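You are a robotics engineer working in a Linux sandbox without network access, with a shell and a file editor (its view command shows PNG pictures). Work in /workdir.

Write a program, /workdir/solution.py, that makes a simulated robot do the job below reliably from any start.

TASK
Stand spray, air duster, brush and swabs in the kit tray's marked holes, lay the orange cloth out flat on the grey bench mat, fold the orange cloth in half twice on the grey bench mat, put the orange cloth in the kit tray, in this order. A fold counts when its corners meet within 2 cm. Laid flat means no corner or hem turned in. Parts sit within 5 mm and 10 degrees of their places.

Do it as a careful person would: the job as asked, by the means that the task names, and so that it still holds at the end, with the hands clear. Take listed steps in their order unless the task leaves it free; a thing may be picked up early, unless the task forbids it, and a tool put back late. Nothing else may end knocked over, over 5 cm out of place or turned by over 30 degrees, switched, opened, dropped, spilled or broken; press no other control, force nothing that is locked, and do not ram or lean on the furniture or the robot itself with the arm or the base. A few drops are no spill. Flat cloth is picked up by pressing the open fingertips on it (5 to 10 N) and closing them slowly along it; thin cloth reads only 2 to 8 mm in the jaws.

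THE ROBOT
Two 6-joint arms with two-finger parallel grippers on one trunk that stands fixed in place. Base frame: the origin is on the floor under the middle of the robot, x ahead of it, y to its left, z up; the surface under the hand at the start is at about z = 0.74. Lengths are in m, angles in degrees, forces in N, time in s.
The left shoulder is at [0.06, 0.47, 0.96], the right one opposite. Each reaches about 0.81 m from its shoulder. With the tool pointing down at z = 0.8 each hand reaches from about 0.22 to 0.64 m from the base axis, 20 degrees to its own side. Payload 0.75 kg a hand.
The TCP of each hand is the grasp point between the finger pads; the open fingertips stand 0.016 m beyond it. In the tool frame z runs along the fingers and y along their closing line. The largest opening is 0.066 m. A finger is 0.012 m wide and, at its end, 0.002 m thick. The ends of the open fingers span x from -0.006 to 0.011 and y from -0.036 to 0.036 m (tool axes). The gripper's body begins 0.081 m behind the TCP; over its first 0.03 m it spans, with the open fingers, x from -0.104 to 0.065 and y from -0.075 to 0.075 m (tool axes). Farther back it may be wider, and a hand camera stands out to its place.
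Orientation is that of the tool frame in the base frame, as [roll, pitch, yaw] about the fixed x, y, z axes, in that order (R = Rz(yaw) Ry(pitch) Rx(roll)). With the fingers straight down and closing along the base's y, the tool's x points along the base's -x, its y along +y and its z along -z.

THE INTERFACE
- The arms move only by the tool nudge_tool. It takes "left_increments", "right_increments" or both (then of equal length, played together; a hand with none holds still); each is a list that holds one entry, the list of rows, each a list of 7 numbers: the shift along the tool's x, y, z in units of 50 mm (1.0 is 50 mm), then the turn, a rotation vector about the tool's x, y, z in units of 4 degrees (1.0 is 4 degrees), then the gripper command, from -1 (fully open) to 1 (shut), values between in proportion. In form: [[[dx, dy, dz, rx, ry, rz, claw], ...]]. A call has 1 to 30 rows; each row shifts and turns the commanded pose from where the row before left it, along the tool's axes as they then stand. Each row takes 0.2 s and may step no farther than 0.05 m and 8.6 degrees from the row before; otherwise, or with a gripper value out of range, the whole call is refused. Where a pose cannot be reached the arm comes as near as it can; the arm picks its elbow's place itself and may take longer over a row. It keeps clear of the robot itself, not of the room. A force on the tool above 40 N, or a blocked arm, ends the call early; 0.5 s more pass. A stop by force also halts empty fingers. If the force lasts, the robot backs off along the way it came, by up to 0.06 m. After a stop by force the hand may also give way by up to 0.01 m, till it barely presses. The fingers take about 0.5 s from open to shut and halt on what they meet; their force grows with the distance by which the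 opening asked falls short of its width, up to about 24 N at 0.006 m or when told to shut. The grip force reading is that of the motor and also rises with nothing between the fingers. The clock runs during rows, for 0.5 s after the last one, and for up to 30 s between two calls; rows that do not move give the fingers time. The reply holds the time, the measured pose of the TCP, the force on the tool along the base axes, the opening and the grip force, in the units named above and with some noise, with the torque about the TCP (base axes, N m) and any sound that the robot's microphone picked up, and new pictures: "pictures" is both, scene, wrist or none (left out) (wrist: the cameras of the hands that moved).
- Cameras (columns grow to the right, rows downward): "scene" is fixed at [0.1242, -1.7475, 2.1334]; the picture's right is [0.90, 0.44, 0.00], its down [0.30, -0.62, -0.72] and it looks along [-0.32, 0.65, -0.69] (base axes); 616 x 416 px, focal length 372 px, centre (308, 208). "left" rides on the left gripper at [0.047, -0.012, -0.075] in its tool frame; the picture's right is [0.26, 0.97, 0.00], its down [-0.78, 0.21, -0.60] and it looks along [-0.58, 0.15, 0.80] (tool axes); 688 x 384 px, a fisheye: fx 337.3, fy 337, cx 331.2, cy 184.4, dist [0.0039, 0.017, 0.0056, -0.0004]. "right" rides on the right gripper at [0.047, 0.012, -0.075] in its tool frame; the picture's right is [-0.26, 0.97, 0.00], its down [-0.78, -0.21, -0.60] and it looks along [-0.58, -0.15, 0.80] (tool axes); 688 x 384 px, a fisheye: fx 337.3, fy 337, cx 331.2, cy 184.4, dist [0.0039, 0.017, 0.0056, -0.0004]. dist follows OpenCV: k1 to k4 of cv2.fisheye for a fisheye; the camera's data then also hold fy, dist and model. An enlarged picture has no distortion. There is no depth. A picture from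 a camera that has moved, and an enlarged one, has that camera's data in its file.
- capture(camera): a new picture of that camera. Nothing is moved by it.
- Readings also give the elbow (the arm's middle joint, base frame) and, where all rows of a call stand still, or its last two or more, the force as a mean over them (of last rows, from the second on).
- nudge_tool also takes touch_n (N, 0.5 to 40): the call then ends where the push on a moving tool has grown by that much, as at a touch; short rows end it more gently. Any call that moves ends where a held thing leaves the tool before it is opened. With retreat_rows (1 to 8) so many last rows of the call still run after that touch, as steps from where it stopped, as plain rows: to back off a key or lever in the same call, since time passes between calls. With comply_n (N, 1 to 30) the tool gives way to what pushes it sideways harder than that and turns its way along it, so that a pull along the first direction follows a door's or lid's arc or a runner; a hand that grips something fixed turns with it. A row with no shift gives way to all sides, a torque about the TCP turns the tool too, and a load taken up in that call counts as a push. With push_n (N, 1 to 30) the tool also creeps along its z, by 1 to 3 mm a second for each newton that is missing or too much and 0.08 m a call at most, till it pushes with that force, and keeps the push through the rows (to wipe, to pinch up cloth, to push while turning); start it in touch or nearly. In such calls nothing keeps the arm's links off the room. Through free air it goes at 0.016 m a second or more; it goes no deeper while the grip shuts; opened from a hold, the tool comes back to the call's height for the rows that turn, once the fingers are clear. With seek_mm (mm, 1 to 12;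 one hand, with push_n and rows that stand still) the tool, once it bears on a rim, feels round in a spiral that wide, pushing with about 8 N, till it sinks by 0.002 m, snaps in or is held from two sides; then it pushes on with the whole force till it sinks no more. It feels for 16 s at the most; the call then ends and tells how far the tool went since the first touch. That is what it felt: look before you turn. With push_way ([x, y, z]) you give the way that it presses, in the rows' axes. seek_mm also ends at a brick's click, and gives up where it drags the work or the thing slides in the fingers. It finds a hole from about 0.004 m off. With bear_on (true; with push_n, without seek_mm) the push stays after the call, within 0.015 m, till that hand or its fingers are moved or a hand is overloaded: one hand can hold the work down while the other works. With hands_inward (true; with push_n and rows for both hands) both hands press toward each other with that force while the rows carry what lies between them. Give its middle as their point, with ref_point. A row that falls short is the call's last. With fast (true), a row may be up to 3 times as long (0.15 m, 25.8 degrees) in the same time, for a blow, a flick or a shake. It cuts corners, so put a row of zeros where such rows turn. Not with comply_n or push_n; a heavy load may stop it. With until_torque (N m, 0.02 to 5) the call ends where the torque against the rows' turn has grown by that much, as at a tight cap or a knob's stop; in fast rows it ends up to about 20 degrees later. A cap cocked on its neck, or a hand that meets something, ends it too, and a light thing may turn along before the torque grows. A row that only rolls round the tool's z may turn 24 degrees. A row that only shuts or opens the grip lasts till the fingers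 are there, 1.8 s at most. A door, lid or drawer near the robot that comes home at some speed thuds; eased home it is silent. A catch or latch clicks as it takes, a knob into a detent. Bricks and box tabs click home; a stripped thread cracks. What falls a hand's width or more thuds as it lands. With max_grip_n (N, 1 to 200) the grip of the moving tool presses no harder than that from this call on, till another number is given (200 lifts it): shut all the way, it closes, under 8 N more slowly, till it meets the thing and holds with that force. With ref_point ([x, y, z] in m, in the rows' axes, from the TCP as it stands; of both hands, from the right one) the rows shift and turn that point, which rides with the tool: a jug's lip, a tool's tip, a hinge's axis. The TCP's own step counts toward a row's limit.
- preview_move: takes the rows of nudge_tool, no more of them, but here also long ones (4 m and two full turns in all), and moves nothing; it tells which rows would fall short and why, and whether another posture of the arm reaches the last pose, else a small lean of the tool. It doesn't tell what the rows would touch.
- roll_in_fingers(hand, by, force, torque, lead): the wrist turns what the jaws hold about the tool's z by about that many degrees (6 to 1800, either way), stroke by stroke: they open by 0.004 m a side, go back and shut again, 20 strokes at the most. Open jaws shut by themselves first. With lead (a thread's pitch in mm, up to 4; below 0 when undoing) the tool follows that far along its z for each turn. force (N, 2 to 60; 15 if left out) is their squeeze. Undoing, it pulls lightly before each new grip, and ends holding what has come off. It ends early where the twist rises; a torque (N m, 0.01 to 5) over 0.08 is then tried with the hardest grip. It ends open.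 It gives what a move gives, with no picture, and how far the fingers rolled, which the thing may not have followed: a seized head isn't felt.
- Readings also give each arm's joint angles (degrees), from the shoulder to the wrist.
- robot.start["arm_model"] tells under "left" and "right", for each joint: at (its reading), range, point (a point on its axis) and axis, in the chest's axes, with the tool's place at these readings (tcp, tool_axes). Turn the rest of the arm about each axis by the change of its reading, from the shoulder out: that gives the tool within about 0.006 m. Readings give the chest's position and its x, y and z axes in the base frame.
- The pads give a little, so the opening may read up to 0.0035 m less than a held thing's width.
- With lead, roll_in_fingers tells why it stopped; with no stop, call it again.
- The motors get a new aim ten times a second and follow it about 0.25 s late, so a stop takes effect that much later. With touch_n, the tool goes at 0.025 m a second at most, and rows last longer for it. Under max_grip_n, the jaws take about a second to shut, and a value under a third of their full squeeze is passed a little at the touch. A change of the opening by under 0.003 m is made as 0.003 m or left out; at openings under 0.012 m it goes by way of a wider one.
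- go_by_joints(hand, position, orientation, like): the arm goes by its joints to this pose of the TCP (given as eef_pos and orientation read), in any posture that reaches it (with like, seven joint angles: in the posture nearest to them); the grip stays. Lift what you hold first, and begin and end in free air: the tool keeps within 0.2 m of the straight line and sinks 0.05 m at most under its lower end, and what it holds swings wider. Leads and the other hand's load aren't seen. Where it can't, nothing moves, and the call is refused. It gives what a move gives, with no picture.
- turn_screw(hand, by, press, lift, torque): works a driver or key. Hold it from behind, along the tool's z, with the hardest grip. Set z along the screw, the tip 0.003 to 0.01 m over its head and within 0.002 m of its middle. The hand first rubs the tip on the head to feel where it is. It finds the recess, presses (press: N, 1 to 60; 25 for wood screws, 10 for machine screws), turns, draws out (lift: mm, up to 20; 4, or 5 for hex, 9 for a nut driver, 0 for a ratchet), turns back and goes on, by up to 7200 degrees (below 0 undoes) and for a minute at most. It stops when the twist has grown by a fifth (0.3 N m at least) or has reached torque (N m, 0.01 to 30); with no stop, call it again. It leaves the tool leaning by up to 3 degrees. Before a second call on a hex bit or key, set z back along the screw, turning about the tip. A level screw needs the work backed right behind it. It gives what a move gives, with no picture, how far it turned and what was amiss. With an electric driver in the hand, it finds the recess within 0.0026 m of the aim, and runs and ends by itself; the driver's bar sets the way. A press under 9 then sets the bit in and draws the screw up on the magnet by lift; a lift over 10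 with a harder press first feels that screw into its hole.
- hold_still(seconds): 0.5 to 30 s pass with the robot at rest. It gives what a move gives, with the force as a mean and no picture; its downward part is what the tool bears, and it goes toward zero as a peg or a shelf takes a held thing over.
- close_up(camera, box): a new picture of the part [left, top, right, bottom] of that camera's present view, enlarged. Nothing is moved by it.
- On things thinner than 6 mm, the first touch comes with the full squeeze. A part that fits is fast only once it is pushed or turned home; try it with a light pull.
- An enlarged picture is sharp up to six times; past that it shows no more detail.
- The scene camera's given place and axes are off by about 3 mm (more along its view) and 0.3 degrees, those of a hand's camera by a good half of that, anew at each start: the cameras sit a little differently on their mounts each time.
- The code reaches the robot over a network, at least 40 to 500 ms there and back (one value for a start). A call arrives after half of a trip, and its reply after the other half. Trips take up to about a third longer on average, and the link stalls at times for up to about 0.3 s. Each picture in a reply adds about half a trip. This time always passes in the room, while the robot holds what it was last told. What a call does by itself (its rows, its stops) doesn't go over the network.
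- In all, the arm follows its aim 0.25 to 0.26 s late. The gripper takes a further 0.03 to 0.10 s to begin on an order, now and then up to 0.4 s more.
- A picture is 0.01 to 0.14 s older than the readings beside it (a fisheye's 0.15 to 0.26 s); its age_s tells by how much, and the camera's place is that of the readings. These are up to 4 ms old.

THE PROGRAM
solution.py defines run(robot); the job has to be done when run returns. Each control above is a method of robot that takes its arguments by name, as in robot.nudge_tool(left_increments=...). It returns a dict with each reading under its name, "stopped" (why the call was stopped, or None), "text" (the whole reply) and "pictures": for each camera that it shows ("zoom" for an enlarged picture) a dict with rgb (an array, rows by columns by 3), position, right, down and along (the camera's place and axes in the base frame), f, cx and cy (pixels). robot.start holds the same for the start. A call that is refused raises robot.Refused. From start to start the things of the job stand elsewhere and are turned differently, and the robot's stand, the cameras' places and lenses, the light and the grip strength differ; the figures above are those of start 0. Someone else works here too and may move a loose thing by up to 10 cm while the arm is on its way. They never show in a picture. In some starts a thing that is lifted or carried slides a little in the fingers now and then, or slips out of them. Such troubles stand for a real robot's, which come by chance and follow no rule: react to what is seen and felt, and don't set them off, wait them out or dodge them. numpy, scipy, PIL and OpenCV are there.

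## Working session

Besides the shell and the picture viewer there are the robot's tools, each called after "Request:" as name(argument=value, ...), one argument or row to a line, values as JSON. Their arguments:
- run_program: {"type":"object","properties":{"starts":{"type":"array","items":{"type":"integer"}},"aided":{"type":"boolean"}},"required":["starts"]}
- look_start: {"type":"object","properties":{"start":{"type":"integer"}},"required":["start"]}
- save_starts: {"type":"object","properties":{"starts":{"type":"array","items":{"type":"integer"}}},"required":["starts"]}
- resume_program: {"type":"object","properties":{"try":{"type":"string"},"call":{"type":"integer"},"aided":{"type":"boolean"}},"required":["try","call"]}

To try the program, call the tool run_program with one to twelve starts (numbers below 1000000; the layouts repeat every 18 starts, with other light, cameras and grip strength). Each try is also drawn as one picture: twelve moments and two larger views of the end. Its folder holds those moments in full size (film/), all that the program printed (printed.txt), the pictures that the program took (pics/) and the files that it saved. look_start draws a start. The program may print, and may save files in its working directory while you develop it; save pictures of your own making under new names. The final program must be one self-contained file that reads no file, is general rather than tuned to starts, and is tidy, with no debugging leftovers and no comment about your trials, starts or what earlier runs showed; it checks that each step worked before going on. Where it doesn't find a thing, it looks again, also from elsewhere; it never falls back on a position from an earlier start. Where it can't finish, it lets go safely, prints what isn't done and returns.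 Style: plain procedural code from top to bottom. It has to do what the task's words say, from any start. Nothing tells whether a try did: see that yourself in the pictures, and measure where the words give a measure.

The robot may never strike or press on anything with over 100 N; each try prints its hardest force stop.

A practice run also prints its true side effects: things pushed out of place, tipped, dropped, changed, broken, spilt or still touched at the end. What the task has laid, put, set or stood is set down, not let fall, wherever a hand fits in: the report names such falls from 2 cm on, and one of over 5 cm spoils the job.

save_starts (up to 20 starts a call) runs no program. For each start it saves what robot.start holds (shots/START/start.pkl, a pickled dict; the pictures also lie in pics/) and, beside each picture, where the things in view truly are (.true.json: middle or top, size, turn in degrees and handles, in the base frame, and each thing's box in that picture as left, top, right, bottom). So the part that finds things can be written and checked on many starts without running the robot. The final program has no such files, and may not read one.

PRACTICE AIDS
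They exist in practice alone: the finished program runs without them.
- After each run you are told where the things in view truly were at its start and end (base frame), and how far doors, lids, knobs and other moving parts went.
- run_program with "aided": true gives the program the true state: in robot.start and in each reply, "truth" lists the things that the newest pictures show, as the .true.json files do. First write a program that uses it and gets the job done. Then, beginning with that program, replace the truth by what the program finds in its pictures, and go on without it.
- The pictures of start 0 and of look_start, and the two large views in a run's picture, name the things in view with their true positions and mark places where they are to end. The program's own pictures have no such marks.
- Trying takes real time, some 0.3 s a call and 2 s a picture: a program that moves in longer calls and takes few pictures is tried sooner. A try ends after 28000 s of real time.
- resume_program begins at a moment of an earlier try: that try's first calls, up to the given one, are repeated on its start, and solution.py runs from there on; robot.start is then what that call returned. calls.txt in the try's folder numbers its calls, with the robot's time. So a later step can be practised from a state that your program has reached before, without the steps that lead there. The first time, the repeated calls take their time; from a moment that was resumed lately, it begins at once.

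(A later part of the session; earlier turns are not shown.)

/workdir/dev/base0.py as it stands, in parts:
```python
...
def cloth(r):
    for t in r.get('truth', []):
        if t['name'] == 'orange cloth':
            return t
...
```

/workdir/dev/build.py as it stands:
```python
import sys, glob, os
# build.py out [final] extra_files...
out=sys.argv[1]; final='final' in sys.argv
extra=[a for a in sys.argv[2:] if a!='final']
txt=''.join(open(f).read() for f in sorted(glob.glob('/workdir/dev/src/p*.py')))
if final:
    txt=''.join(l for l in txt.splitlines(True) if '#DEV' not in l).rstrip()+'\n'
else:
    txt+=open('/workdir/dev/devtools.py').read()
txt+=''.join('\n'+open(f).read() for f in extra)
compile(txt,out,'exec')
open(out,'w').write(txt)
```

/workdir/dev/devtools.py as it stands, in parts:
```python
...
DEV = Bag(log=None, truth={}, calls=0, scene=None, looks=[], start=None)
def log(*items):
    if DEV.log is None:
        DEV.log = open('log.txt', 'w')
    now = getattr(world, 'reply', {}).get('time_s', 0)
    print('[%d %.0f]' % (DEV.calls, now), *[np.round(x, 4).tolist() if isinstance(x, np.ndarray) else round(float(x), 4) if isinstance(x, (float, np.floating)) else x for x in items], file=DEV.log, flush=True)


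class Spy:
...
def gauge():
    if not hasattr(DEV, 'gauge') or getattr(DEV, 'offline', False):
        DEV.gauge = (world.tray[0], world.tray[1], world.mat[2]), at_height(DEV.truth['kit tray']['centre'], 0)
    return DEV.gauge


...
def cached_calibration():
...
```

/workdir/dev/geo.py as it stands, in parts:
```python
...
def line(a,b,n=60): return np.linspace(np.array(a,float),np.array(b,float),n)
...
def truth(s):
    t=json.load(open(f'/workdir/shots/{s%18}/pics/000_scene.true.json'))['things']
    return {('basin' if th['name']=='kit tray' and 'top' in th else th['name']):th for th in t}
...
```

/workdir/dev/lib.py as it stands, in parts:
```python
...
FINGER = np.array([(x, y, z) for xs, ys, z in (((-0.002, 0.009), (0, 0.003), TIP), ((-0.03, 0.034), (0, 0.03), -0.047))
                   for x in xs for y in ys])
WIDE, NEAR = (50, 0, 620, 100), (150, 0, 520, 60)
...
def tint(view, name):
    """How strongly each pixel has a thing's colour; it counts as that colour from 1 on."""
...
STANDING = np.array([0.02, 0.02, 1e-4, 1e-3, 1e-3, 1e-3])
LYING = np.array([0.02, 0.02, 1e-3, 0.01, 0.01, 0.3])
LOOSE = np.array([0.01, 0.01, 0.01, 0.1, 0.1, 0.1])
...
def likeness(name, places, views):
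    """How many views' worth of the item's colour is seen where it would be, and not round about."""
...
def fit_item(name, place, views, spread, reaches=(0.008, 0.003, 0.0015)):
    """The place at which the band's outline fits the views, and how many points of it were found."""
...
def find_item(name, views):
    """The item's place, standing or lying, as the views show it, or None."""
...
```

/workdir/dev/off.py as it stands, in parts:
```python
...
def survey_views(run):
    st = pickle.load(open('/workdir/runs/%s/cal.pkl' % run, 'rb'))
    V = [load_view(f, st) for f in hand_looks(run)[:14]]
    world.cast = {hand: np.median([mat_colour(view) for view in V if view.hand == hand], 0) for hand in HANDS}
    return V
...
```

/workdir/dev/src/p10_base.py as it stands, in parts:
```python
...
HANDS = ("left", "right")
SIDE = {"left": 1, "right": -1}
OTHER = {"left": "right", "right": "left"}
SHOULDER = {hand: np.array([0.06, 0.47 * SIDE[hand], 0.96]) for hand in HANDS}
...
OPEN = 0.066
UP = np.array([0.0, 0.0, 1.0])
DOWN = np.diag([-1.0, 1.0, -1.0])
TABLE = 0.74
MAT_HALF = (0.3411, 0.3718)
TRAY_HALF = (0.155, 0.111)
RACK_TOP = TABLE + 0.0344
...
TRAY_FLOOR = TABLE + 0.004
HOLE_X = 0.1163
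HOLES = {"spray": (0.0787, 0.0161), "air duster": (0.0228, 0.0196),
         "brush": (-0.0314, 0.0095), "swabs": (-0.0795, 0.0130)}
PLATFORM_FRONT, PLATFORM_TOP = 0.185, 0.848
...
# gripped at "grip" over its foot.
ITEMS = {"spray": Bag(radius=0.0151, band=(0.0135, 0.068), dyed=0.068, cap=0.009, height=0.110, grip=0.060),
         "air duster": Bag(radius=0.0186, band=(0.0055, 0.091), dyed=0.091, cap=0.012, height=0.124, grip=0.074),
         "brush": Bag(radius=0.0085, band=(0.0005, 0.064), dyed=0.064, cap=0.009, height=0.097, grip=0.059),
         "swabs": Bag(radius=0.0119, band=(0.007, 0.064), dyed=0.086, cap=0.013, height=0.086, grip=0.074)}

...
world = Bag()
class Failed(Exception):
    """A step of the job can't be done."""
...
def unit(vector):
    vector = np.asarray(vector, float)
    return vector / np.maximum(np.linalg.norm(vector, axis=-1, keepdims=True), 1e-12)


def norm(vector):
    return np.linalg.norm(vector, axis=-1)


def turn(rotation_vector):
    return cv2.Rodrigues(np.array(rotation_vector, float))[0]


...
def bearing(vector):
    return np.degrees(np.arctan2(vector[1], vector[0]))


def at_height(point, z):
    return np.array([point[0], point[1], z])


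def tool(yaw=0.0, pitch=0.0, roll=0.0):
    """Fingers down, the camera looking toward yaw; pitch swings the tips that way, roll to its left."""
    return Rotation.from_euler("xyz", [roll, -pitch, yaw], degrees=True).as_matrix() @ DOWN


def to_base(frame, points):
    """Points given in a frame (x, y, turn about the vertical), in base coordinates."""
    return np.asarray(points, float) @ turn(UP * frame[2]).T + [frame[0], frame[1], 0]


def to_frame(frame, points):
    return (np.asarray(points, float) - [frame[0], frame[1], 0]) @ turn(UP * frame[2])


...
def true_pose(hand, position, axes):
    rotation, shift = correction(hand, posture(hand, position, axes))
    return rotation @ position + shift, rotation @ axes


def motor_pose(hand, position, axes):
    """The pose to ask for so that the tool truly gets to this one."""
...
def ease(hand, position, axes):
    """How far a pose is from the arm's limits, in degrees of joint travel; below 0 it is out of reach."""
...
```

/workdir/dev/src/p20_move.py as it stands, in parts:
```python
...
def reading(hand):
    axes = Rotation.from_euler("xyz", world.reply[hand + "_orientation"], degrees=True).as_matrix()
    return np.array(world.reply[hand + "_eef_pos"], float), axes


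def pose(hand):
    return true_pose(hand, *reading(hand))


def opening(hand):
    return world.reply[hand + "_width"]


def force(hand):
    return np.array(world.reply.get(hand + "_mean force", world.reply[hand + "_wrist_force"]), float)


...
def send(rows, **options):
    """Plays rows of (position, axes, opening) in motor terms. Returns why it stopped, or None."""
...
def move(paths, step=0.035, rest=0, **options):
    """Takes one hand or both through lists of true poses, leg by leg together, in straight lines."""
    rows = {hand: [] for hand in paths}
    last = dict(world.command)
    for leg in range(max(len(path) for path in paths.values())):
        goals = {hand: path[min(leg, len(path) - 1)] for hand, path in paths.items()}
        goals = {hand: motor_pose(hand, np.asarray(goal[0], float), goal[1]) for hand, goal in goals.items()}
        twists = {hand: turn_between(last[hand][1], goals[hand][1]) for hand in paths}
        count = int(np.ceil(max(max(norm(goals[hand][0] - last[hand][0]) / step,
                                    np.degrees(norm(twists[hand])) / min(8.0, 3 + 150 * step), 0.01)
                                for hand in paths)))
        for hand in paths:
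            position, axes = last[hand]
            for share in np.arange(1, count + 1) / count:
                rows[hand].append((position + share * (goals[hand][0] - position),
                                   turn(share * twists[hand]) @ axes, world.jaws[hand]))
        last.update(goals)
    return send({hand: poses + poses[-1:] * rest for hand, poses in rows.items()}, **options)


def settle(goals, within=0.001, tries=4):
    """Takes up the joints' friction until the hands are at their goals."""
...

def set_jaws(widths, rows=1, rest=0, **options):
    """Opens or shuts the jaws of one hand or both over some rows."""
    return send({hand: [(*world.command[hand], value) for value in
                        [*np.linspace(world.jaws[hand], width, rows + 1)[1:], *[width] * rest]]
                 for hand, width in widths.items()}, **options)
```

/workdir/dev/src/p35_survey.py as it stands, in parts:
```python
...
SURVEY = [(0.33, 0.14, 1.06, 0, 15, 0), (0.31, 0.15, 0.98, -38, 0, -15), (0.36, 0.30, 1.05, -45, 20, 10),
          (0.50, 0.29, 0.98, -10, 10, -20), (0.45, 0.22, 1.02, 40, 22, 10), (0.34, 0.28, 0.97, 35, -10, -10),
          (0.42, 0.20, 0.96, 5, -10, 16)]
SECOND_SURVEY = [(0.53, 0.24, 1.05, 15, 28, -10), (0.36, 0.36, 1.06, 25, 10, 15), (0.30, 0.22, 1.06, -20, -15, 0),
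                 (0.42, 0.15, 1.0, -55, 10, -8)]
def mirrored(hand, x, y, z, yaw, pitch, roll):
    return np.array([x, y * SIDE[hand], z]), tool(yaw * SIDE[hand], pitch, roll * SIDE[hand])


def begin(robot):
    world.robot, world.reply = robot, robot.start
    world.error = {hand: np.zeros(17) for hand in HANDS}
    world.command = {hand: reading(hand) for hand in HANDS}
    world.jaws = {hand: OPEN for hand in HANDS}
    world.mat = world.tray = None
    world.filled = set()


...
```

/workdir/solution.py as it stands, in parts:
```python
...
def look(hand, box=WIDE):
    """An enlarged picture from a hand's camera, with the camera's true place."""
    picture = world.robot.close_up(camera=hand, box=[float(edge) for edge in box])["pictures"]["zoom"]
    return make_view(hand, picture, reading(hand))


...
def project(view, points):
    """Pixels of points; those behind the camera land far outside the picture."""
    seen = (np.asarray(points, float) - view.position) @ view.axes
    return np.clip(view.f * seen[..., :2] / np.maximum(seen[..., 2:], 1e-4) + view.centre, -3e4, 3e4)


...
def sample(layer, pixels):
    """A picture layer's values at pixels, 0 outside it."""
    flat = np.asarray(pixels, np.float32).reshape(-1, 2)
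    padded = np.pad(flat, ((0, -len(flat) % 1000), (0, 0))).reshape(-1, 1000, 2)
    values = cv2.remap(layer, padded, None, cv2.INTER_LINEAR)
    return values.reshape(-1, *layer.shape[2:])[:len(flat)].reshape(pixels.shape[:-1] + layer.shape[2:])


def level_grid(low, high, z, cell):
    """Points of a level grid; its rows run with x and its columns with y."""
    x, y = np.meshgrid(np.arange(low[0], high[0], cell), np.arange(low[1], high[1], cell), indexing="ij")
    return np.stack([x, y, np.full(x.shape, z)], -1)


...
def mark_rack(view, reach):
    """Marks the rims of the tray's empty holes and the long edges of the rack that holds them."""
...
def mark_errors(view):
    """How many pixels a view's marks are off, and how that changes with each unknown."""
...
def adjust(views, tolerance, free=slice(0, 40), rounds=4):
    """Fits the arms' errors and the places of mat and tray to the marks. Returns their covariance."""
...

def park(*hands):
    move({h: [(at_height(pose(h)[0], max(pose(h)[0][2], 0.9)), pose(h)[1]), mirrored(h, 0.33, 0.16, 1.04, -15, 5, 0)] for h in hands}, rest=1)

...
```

```bash
cd /workdir/dev && python3 - <<'E'
s=open('devtools.py').read()
s=s.replace("at_height(DEV.truth['kit tray']['centre'], 0)","at_height(DEV.truth['kit tray']['centre'], 0) - [0, 0.0012, 0]")
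open('devtools.py','w').write(s)

s=open('src/p10_base.py').read()
s=s.replace('''def to_base(frame''','''def tool_angles(hand, axes):
    """Yaw, pitch and roll of the tool, the yaw within the range of the hand's wrist."""
    roll, pitch, yaw = Rotation.from_matrix(axes @ DOWN).as_euler("xyz", degrees=True)
    middle = -45 * SIDE[hand]
    return np.array([(yaw - middle + 180) % 360 - 180 + middle, -pitch, roll])


def between(hand, first, second, shares):
    """Poses on the straight way from one pose to another."""
    start, end = tool_angles(hand, first[1]), tool_angles(hand, second[1])
    return [(first[0] + share * (second[0] - first[0]), tool(*(start + share * (end - start)))) for share in shares]


def to_base(frame''')
s=s.replace("radius=0.0151,","radius=0.0153,").replace("radius=0.0186,","radius=0.0187,").replace("radius=0.0085,","radius=0.0086,").replace("radius=0.0119,","radius=0.012,")
open('src/p10_base.py','w').write(s)

s=open('src/p20_move.py').read()
a=s.index('        twists = {hand'); b=s.index('        last.update(goals)')
s=s[:a]+'''        count = 1
        for hand, goal in goals.items():
            yaw, pitch, roll = abs(tool_angles(hand, goal[1]) - tool_angles(hand, last[hand][1]))
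            count = max(count, int(np.ceil(norm(goal[0] - last[hand][0]) / step)),
                        int(np.ceil((np.hypot(yaw, pitch) + roll) / min(8.0, 3 + 150 * step))))
        for hand, goal in goals.items():
            rows[hand] += [(*row, world.jaws[hand])
                           for row in between(hand, last[hand], goal, np.arange(1, count + 1) / count)]
'''+s[b:]
s=s.replace('''def set_jaws(''','''def press(hand, newtons, widths, **options):
    """Presses straight down while the jaws go through these openings. Call rise() afterwards."""
    down = [float(part) for part in pose(hand)[1].T @ -UP]
    stopped = send({hand: [(*world.command[hand], width) for width in widths]}, push_n=newtons, push_way=down, **options)
    if not stopped:
        world.command[hand] = reading(hand)[0] - 0.002 * newtons * UP, world.command[hand][1]
    return stopped


def rise(hand, goal, step=0.015):
    """Moves off after pressing, which leaves the commanded pose unknown, and makes it known again."""
    stopped = move({hand: [goal]}, step)
    position, axes = motor_pose(hand, *goal)
    if not stopped and norm(position - reading(hand)[0]) < 0.04:
        try:
            world.reply = world.robot.go_by_joints(
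                hand=hand, position=position.tolist(), like=list(world.reply[hand + "_joint angles"]),
                orientation=Rotation.from_matrix(axes).as_euler("xyz", degrees=True).tolist())
        except world.robot.Refused:
            world.command[hand] = reading(hand)
    return stopped


def set_jaws(''')
open('src/p20_move.py','w').write(s)

s=open('src/p35_survey.py').read()
s=s.replace("    world.filled = set()\n","    world.filled, world.places, world.held, world.heap = set(), {}, {}, []\n")
open('src/p35_survey.py','w').write(s)
E
cat > src/p45_room.py <<'E'
# ---------------------------------------------------------------- what is in the way

HEAP_CELL = 0.005


def box_points(xs, ys, zs):
    return np.array(list(product(*(np.linspace(low, high, int((high - low) / 0.016) + 2) for low, high in (xs, ys, zs)))))


HAND_POINTS = np.vstack([box_points((-0.03, 0.03), (-0.075, 0.075), (-0.09, -0.076)),
                         box_points((0.043, 0.068), (-0.025, 0.025), (-0.085, -0.072)),
                         box_points((-0.117, -0.06), (-0.025, 0.025), (-0.11, -0.097))])
FINGER_POINTS = np.array([FINGER[corner] + share * (FINGER[corner + 4] - FINGER[corner])
                          for corner in range(4) for share in np.linspace(0, 1, 7)])


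def hand_points(width):
    fingers = FINGER_POINTS + [0, width / 2, 0]
    return np.vstack([fingers, fingers * [1, -1, 1], HAND_POINTS])


def item_points(name, place):
    """Points round an item's foot and its middle."""
    foot, axis = place
    first = unit(np.cross(axis, (0.6, 0.8, 0.01)))
    ring = np.array([turn(axis * angle) @ first for angle in np.arange(8) * np.pi / 4]) * ITEMS[name].radius
    return np.vstack([foot + ring + height * axis for height in (0, 0.025, 0.05)])


def cloth_votes(views, points):
    """The share of the views that show the cloth's colour at each point, of those that see it."""
    seen = orange = 0.0
    for view in views:
        pixels = project(view, points)
        clear = sample(view.clear, pixels) > 0.99
        seen, orange = seen + clear, orange + (clear & (sample(tint(view, "cloth"), pixels) > 1))
    return orange / np.maximum(seen, 1)


def map_heap(views):
    """Notes, level by level, how far each place on the mat is from the cloth."""
    reach = np.add(MAT_HALF, 0.1)
    world.heap, filled = [], True
    for height in (0.004, 0.018, 0.032, 0.046):
        grid = to_base(world.mat, level_grid(-reach, reach, TABLE + height, HEAP_CELL))
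        filled = cv2.morphologyEx((filled & (cloth_votes(views, grid) > 0.55)).astype(np.uint8),
                                  cv2.MORPH_OPEN, np.ones((2, 2))) > 0
        distances = cv2.distanceTransform((~filled).astype(np.uint8), cv2.DIST_L2, 3) * HEAP_CELL
        world.heap.append((TABLE + height + 0.016, np.minimum(distances, 1)))


def box_distance(points, low, high):
    return norm(np.maximum(np.maximum(np.subtract(low, points), points - high), 0))


def cloth_distance(points):
    cells = (to_frame(world.mat, points)[..., :2] + np.add(MAT_HALF, 0.1)) / HEAP_CELL
    distance = np.ones(points.shape[:-1])
    for top, distances in world.heap:
        rows, columns = (np.clip(np.round(cells[..., k]).astype(int), 0, distances.shape[k] - 1) for k in (0, 1))
        distance = np.minimum(distance, np.hypot(distances[rows, columns], np.maximum(points[..., 2] - top, 0)))
    return distance


def room(points, skip=None, tray=True, cloth=True):
    """How far each point is from the robot's platform, the wall, the tray, the cloth and the items."""
    points = np.asarray(points, float)
    distances = [box_distance(points, (-1, -1, 0), (PLATFORM_FRONT, 1, PLATFORM_TOP)),
                 MAT_HALF[0] - to_frame(world.mat, points)[..., 0]]
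    if tray:
        distances.append(box_distance(to_frame(world.tray, points), (*np.negative(TRAY_HALF), 0), (*TRAY_HALF, RACK_TOP)))
    if cloth:
        distances.append(cloth_distance(points))
    for name, (foot, axis) in world.places.items():
        if name != skip:
            item = ITEMS[name]
            along = (points - foot) @ axis
            sideways = norm(points - foot - along[..., None] * axis)
            distances += [np.hypot(np.maximum(sideways - radius, 0), np.maximum(np.maximum(along - top, -along), 0))
                          for radius, top in ((max(item.radius, item.cap), item.height - 0.018), (item.cap, item.height))]
    return np.min(distances, 0)


def swept(points, poses):
    """Points given in the tool's axes, at each of the poses."""
    return np.array([position + points @ axes.T for position, axes in poses])


def travel(hand, goal, points=None, skip=None, step=0.035):
    """Takes a hand to a pose over whatever is in the way, no higher than it has to."""
    points = hand_points(world.jaws[hand]) if points is None else points
    start = pose(hand)
    for level in np.arange(min(start[0][2], goal[0][2]), 1.05, 0.02):
        over = [(at_height(end[0], max(end[0][2], level)), end[1]) for end in (start, goal)]
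        cloud = swept(points, between(hand, *over, np.linspace(0, 1, 25)))
        gaps = np.minimum(room(cloud, skip), cloud[..., 2] - TABLE).min(1)
        if gaps[2:-2].min() > 0.022:
            break
    return move({hand: [way for way, end in zip(over, (start, goal)) if way[0][2] > end[0][2]][:2]
                 + [goal]} if over[0][0][2] > start[0][2] or over[1][0][2] > goal[0][2] else {hand: [goal]}, step)


def park(*hands):
    """Takes empty hands up and aside."""
    paths = {}
    for hand in hands:
        position, axes = pose(hand)
        paths[hand] = [(at_height(position, max(position[2], 0.93)), axes), mirrored(hand, 0.32, 0.30, 1.04, -35, 12, 0)]
    move(paths, 0.045, rest=1)


E
python3 - <<'E'
s=open('/workdir/dev/src/p45_room.py').read()
a=s.index("    return move({hand: [way for way"); b=s.index("def park")
s=s[:a]+'''    path = [way for way, end in zip(over, (start, goal)) if way[0][2] > end[0][2]]
    return move({hand: path + [goal]}, step)


'''+s[b:]
open('/workdir/dev/src/p45_room.py','w').write(s)
E
cat > src/p50_items.py <<'E'
# ---------------------------------------------------------------- standing the items in the tray

PAD = np.array([0.003, 0.0, 0.0])
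BACK_OFF = 0.085
STOCK_LOOKS = [(0.34, 0.16, 1.05, 0, 5, 0), (0.40, 0.32, 1.02, -55, 8, 0)]


def take_stock(views):
    """Notes where the cloth and the loose items are."""
    map_heap(views)
    for name in ITEMS.keys() - world.filled:
        place = find_item(name, views)
        world.places.pop(name, None)
        if place is not None:
            world.places[name] = place
        log("stock", name, place)  #DEV


def look_round(places):
    views = []
    for place in places:
        goals = {hand: mirrored(hand, *place) for hand in HANDS}
        move({hand: [(at_height(pose(hand)[0], max(pose(hand)[0][2], 0.93)), pose(hand)[1]), goals[hand]]
              for hand in HANDS}, 0.045, rest=1)
        views += [look(hand) for hand in HANDS]
    return views


def search_items():
    """Looks round until every item that is still to be placed has been found."""
    views = []
    for places in (STOCK_LOOKS, SURVEY[1:5], SECOND_SURVEY):
        views += look_round(places)
        take_stock(views)
        if len(world.places) == len(ITEMS):
            return


def hole_point(name, z=RACK_TOP):
    return to_base(world.tray, (HOLE_X, HOLES[name][0], z))


def jaw_gap(name):
    return min(2 * max(ITEMS[name].radius, ITEMS[name].cap) + 0.024, OPEN)


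def backed_off(goal, distance=BACK_OFF):
    return goal[0] - distance * unit(goal[1][:, 2] - UP), goal[1]


def in_tool(goal, place):
    return goal[1].T @ (place[0] - goal[0]), goal[1].T @ place[1]


def held_place(hand):
    position, axes = pose(hand)
    foot, axis = world.held[hand]
    return position + axes @ foot, axes @ axis


def upright_pose(hold, foot, yaw):
    """The tool's pose that has a held item upright with its foot at a point."""
    axis = tool(yaw) @ hold[1]
    axes = turn(unit(np.cross(axis, UP)) * np.arccos(np.clip(axis[2], -1, 1))) @ tool(yaw)
    return foot - axes @ hold[0], axes


def merit(hand, name, goal, lift=0.0):
    """How good a pose at an item is, for room round the hand and for reach; below 0 it won't do."""
    poses = [goal, backed_off(goal), (goal[0] + UP * max(lift, 0.02), goal[1])]
    reach = min(ease(hand, *each) for each in poses)
    if reach < 1.5 or abs(tool_angles(hand, goal[1])[0] + 45 * SIDE[hand]) > 170:
        return -1.0
    cloud = swept(hand_points(jaw_gap(name)), between(hand, goal, poses[1], np.linspace(0, 1, 6)))
    gap = min(room(cloud, name, cloth=False).min(), cloth_distance(cloud).min() + 0.006, cloud[..., 2].min() - TABLE + 0.006)
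    return -1.0 if gap < 0.004 else min(gap / 0.018, 1) + 0.5 * min(reach / 10, 1)


def grips(hand, name):
    """Poses at which a hand can grip an item, with their merits, the best first."""
    foot, axis = world.places[name]
    point = foot + axis * ITEMS[name].grip
    if axis[2] > 0.7:
        options = [(tool(yaw, pitch), abs(pitch - 27) / 60) for pitch in (18, 27, 36, 45, 54)
                   for yaw in range(-180, 180, 15)]
    else:
        point = at_height(foot + axis * 0.05, max(point[2], TABLE + 0.0195))
        options = [(tool(bearing(way * axis), -way * pitch), 0.2 - 0.2 * way + (30 - pitch) / 60)
                   for way in (1, -1) for pitch in (30, 20)]
    rated = []
    for axes, cost in options:
        goal = point - axes @ PAD, axes
        value = merit(hand, name, goal)
        if value > 0:
            rated.append((value - cost, goal))
    return sorted(rated, key=lambda option: -option[0])


def best_yaw(hand, name, hold, foot, yaws, lift=0.0):
    """The merit of the best yaw for setting a held item down at a point, and that yaw."""
    return max((merit(hand, name, upright_pose(hold, foot, yaw), lift) - 0.001 * rank, yaw) for rank, yaw in enumerate(yaws))


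def hole_yaw(name, hold):
    return best_yaw("right", name, hold, hole_point(name, TRAY_FLOOR), (75, 60, 90, 45, 105, 30, 15, 0), 0.06)


def grip_for_hole(name):
    """The right hand's best grip with which the item can go straight into its hole, or None."""
    fits = {}
    for _, goal in grips("right", name) if world.places[name][1][2] > 0.7 else ():
        pitch = round(tool_angles("right", goal[1])[1])
        if pitch not in fits:
            fits[pitch] = pitch <= 45 and hole_yaw(name, in_tool(goal, world.places[name]))[0] > 0
        if fits[pitch]:
            return goal
    return None


def free_spot(hand, name, hold):
    """A place on the mat to stand a held item where the right hand can take it, and the yaw for it."""
    spots = to_base(world.mat, level_grid(0.03 - np.array(MAT_HALF), np.subtract(MAT_HALF, 0.03), TABLE, 0.02)).reshape(-1, 3)
    gaps = np.minimum(room(spots + UP * 0.01, name), room(spots + UP * 0.08, name)) - ITEMS[name].radius
    far = np.maximum(*(norm((spots - SHOULDER[each])[:, :2]) for each in (hand, "right")))
    order = np.argsort(np.maximum(far, 0.55) - 2 * np.minimum(gaps, 0.04) + 0.02 * norm(spots - pose(hand)[0]))
    known = world.places[name]
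    try:
        for spot in spots[order][gaps[order] > 0.015][:40]:
            outward = bearing(spot - SHOULDER[hand])
            value, yaw = best_yaw(hand, name, hold, spot, [outward + swing for swing in (0, 25, -25, 50, -50, 180)], 0.06)
            world.places[name] = spot, UP
            if value > 0 and grip_for_hole(name):
                return spot, yaw
        return None
    finally:
        world.places[name] = known


def holds_item(hand, name):
    item = ITEMS[name]
    return 2 * min(item.radius, item.cap) - 0.006 < opening(hand) < 2 * max(item.radius, item.cap) + 0.004


def pick_item(hand, name, goal):
    """Grips an item, aiming anew just before. Returns whether it is held."""
    place = world.places[name]
    world.jaws[hand] = jaw_gap(name)
    if travel(hand, backed_off(goal)):
        return False
    for stage in (backed_off(goal), backed_off(goal, 0.04)):
        if move({hand: [(stage[0] + world.places[name][0] - place[0], stage[1])]}, 0.02, rest=1):
            return False
        view = look(hand, NEAR)
        seen, count = fit_item(name, world.places[name], [view], STANDING if place[1][2] > 0.7 else LYING, (0.005, 0.002))
        log("aim", name, count, likeness(name, seen, [view]), (seen[0] - world.places[name][0]) * 1000)  #DEV
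        if count < 12 or norm(seen[0] - place[0]) > 0.01:
            return False
        world.places[name] = seen
    goal = goal[0] + seen[0] - place[0], goal[1]
    if move({hand: [goal]}, 0.012):
        return False
    settle({hand: goal}, 0.0015)
    set_jaws({hand: 2 * ITEMS[name].radius - 0.008}, rows=5)
    set_jaws({hand: 0.0})
    log("gripped", name, opening(hand), world.reply[hand + "_grip_force"], (pose(hand)[0] - goal[0]) * 1000)  #DEV
    if not holds_item(hand, name):
        return False
    foot, axis = in_tool(pose(hand), seen)
    world.held[hand] = foot * [1, 0, 1], unit(axis * [1, 0, 1])
    return True


def let_go(hand, name):
    """Opens the jaws round an item and draws back from it."""
    world.held.pop(hand, None)
    world.jaws[hand] = opening(hand)
    set_jaws({hand: jaw_gap(name)}, rows=3)
    rise(hand, backed_off(pose(hand)), 0.02)


def carry(hand, name, goal):
    """Lifts the held item and takes it to a pose. Returns whether it is still held."""
    position, axes = pose(hand)
    points = np.vstack([hand_points(opening(hand)), item_points(name, world.held[hand])])
    lifted = position + UP * (0.025 if held_place(hand)[1][2] > 0.7 else 0.09), axes
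    if held_place(hand)[0][2] < TABLE + 0.03 and move({hand: [lifted]}, 0.015):
        return holds_item(hand, name) and carry(hand, name, goal)
    return not travel(hand, goal, points, name, 0.03) and holds_item(hand, name)


def check_hold(hand, name):
    """Looks at how the item sits in the fingers now. Returns the picture, or None if it isn't seen."""
    move({hand: [true_pose(hand, *world.command[hand])]})
    view = look(hand, NEAR)
    place, count = fit_item(name, held_place(hand), [view], LOOSE)
    log("hold", name, count, (in_tool(pose(hand), place)[0] - world.held[hand][0]) * 1000, np.degrees(in_tool(pose(hand), place)[1] - world.held[hand][1]))  #DEV
    if count < 10:
        return None
    world.held[hand] = in_tool(pose(hand), place)
    outline = project(view, item_points(name, place))
    cv2.fillConvexPoly(view.clear, cv2.convexHull(np.round(outline).astype(np.int32)), 0)
    return view


def lower_item(hand, foot, yaw):
    """Brings the held item's foot down on what is at a point. Returns how far above it it came to rest."""
    goal = upright_pose(world.held[hand], foot + 0.004 * UP, yaw)
    move({hand: [goal]}, 0.01)
    settle({hand: goal}, 0.0015, 3)
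    press(hand, 3, [0.0] * 5)
    return held_place(hand)[0][2] - foot[2]


def stand_on_mat(hand, name):
    """Sets the held item down where the right hand can take it."""
    found = free_spot(hand, name, world.held[hand])
    if found is None:
        raise Failed("there is no free place on the mat for the " + name)
    spot, yaw = found
    log("spot", spot, yaw)  #DEV
    if not carry(hand, name, upright_pose(world.held[hand], spot + 0.025 * UP, yaw)):
        return False
    check_hold(hand, name)
    left = lower_item(hand, spot, yaw)
    log("stood", left)  #DEV
    world.places[name] = at_height(held_place(hand)[0], TABLE), UP
    let_go(hand, name)
    return True


def refit_tray(view):
    """Corrects the tray's frame from one picture. Returns whether the rack is seen where expected."""
    before = world.tray
    for reach, tolerance in ((14, 4), (6, 1.5), (4, 1)):
        view.marks = []
        mark_rack(view, reach)
        if not view.marks:
            break
        adjust([view], tolerance, slice(37, 39), 2)
    else:
        misses = mark_errors(view)[0]
        log("tray", (abs(misses) < 1.5).sum(), len(misses), (world.tray - before) * 1000)  #DEV
        if (abs(misses) < 1.5).sum() >= 10:
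            return True
    world.tray = before
    return False


def stand_in_hole(name):
    """Puts the item that the right hand holds into its hole. Returns whether it went in."""
    hand = "right"
    yaw = hole_yaw(name, world.held[hand])[1]
    for attempt in range(3):
        goal = upright_pose(world.held[hand], hole_point(name) + 0.025 * UP, yaw)
        if not carry(hand, name, goal):
            return False
        settle({hand: goal}, 0.002, 2)
        view = check_hold(hand, name)
        if view is None or not refit_tray(view):
            log("not seen")  #DEV
        goal = upright_pose(world.held[hand], hole_point(name) + 0.004 * UP, yaw)
        move({hand: [goal]}, 0.008)
        settle({hand: goal}, 0.0006, 7)
        log("over hole", (held_place(hand)[0] - hole_point(name)) * 1000)  #DEV
        press(hand, 3, [0.0] * 5)
        log("pressed", (held_place(hand)[0] - hole_point(name)) * 1000, force(hand))  #DEV
        if held_place(hand)[0][2] > RACK_TOP - 0.005:
            press(hand, 8, [0.0] * 5, seek_mm=5)
            log("sought", (held_place(hand)[0] - hole_point(name)) * 1000, force(hand))  #DEV
        if held_place(hand)[0][2] < RACK_TOP - 0.005:
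            for newtons in (4, 8):
                if held_place(hand)[0][2] > TRAY_FLOOR + 0.003:
                    press(hand, newtons, [0.0] * 10)
                    log("home", (held_place(hand)[0] - hole_point(name)) * 1000, force(hand))  #DEV
            world.places[name] = hole_point(name, TRAY_FLOOR), UP
            let_go(hand, name)
            return True
        rise(hand, (pose(hand)[0] + 0.02 * UP, pose(hand)[1]))
    return False


def stand_item(name):
    for _ in range(10):
        if name not in world.places:
            search_items()
        if name not in world.places:
            raise Failed("the " + name + " was not found")
        hand, goal = "right", grip_for_hole(name)
        direct = goal is not None
        if not direct:
            options = sorted(((value, each, grip) for each in HANDS for value, grip in grips(each, name)[:8]), key=lambda option: -option[0])
            if not options:
                raise Failed("no hand can get at the " + name)
            _, hand, goal = options[0]
        log("plan", name, hand, direct, tool_angles(hand, goal[1]))  #DEV
        if pose(OTHER[hand])[0][1] * SIDE[OTHER[hand]] < 0.28:
            park(OTHER[hand])
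        if pick_item(hand, name, goal):
            if direct and stand_in_hole(name):
                world.filled.add(name)
                return
            if not direct and stand_on_mat(hand, name):
                continue
        let_go(hand, name)
        search_items()
    raise Failed("the " + name + " could not be stood in its hole")


E
cat > e5.py <<'E'
def run(robot):
    begin(Spy(robot))
    views = cached_calibration()
    try:
        take_stock(views) if views else search_items()
        for name in ITEMS:
            stand_item(name)
        park(*HANDS)
    except Failed as e:
        print('FAILED', e)
E
cd .. && python3 dev/build.py solution.py dev/e5.py && cd dev && cat > an14.py <<'E'
from off import *
from geo import truth
import time
lib.log = lambda *a: None
for s in (1, 2, 3, 4, 5, 7, 8, 9, 10, 11, 12, 13):
    V = survey_views('006_start%d' % s); world.places = {}; world.filled = set()
    take_stock(V); line = []; t = time.time()
    for name in ITEMS:
        g = grip_for_hole(name)
        if g is not None:
            line.append('R%s h%s' % (tool_angles('right', g[1])[:2].round(), hole_yaw(name, in_tool(g, world.places[name]))[1]))
        else:
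            o = grips('left', name)
            if not o: line.append('NONE'); continue
            v, g = o[0]
            f = free_spot('left', name, in_tool(g, world.places[name]))
            line.append('L%.1f%s->%s' % (v, tool_angles('left', g[1])[:2].round(), f and (f[0][:2].round(2).tolist(), round(f[1]))))
        world.places[name] = hole_point(name, TRAY_FLOOR), UP
    print(s, '%.0fs' % (time.time() - t), ' | '.join(line))
E
python3 an14.py
```

```text
1 1s R[105.  36.] h75 | R[120.  45.] h75 | L1.5[-165.   27.]->([0.25, 0.01], -117) | L1.5[-90.  27.]->([0.25, 0.01], -117)
2 1s R[90. 27.] h75 | R[45. 27.] h75 | R[120.  27.] h75 | L1.5[-165.   27.]->([0.29, 0.02], -37)
3 1s R[135.  27.] h75 | R[105.  36.] h75 | L1.5[-180.   27.]->([0.29, 0.03], -88) | L1.5[-75.  27.]->([0.29, 0.03], -88)
4 1s R[105.  27.] h75 | L1.5[-75.  27.]->([0.28, 0.03], -89) | R[90. 36.] h75 | R[60. 36.] h75
5 1s L1.5[-150.   27.]->([0.25, -0.0], -118) | L1.5[-75.  27.]->([0.25, -0.02], -118) | R[45. 45.] h75 | L1.5[-165.   27.]->([0.25, 0.02], -117)
7 1s L1.5[-180.   27.]->([0.28, 0.03], -64) | L1.5[-180.   27.]->([0.28, 0.03], -64) | R[45. 27.] h75 | L1.5[-150.   27.]->([0.32, 0.01], -36)
8 1s R[135.  27.] h75 | L1.5[-180.   27.]->([0.25, 0.04], -116) | R[60. 27.] h75 | L1.5[-180.   27.]->([0.25, 0.04], -116)
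9 1s L1.5[-150.   27.]->([0.32, 0.01], -36) | R[45. 45.] h75 | R[75. 27.] h75 | L1.3[-15.  36.]->([0.32, 0.01], -11)
10 1s L1.5[-180.   27.]->([0.25, 0.03], -117) | L1.5[-120.   27.]->([0.25, 0.01], -117) | R[135.  45.] h75 | L1.5[-180.   27.]->([0.25, 0.03], -117)
11 1s L1.3[-90.  36.]->([0.31, -0.01], -113) | L1.5[-180.   27.]->([0.31, -0.01], -63) | L1.5[-180.   27.]->([0.27, 0.03], -115) | L1.5[-165.   27.]->([0.29, 0.01], -89)
12 1s R[60. 36.] h75 | L1.5[-90.  27.]->([0.25, 0.03], -117) | L1.5[-180.   27.]->([0.29, 0.01], -39) | R[15. 27.] h75
13 1s L1.5[-150.   27.]->([0.28, 0.03], -89) | L1.5[-75.  27.]->([0.28, 0.03], -89) | L1.5[-180.   27.]->([0.28, 0.03], -89) | R[120.  45.] h75
```

```bash
cd /workdir; ls; wc -l dev/src/* dev/*.py
```

```text
dev
pics
runs
shots
solution.py
start0
   182 dev/src/p10_base.py
   109 dev/src/p20_move.py
   350 dev/src/p30_look.py
    34 dev/src/p35_survey.py
   125 dev/src/p40_things.py
   111 dev/src/p45_room.py
   308 dev/src/p50_items.py
    23 dev/an1.py
    17 dev/an10.py
    25 dev/an11.py
    32 dev/an12.py
    32 dev/an13.py
    19 dev/an14.py
    61 dev/an2.py
    14 dev/an3.py
    88 dev/an4.py
    42 dev/an5.py
    81 dev/an6.py
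    31 dev/an7.py
    22 dev/an8.py
    36 dev/an9.py
    63 dev/base0.py
    12 dev/build.py
    89 dev/devtools.py
    11 dev/e1.py
    16 dev/e2.py
    46 dev/e3.py
    23 dev/e4.py
    10 dev/e5.py
    75 dev/edges.py
    45 dev/ex.py
    36 dev/geo.py
  1308 dev/lib.py
    16 dev/mont.py
    30 dev/off.py
    18 dev/t_cal.py
  3540 total
```

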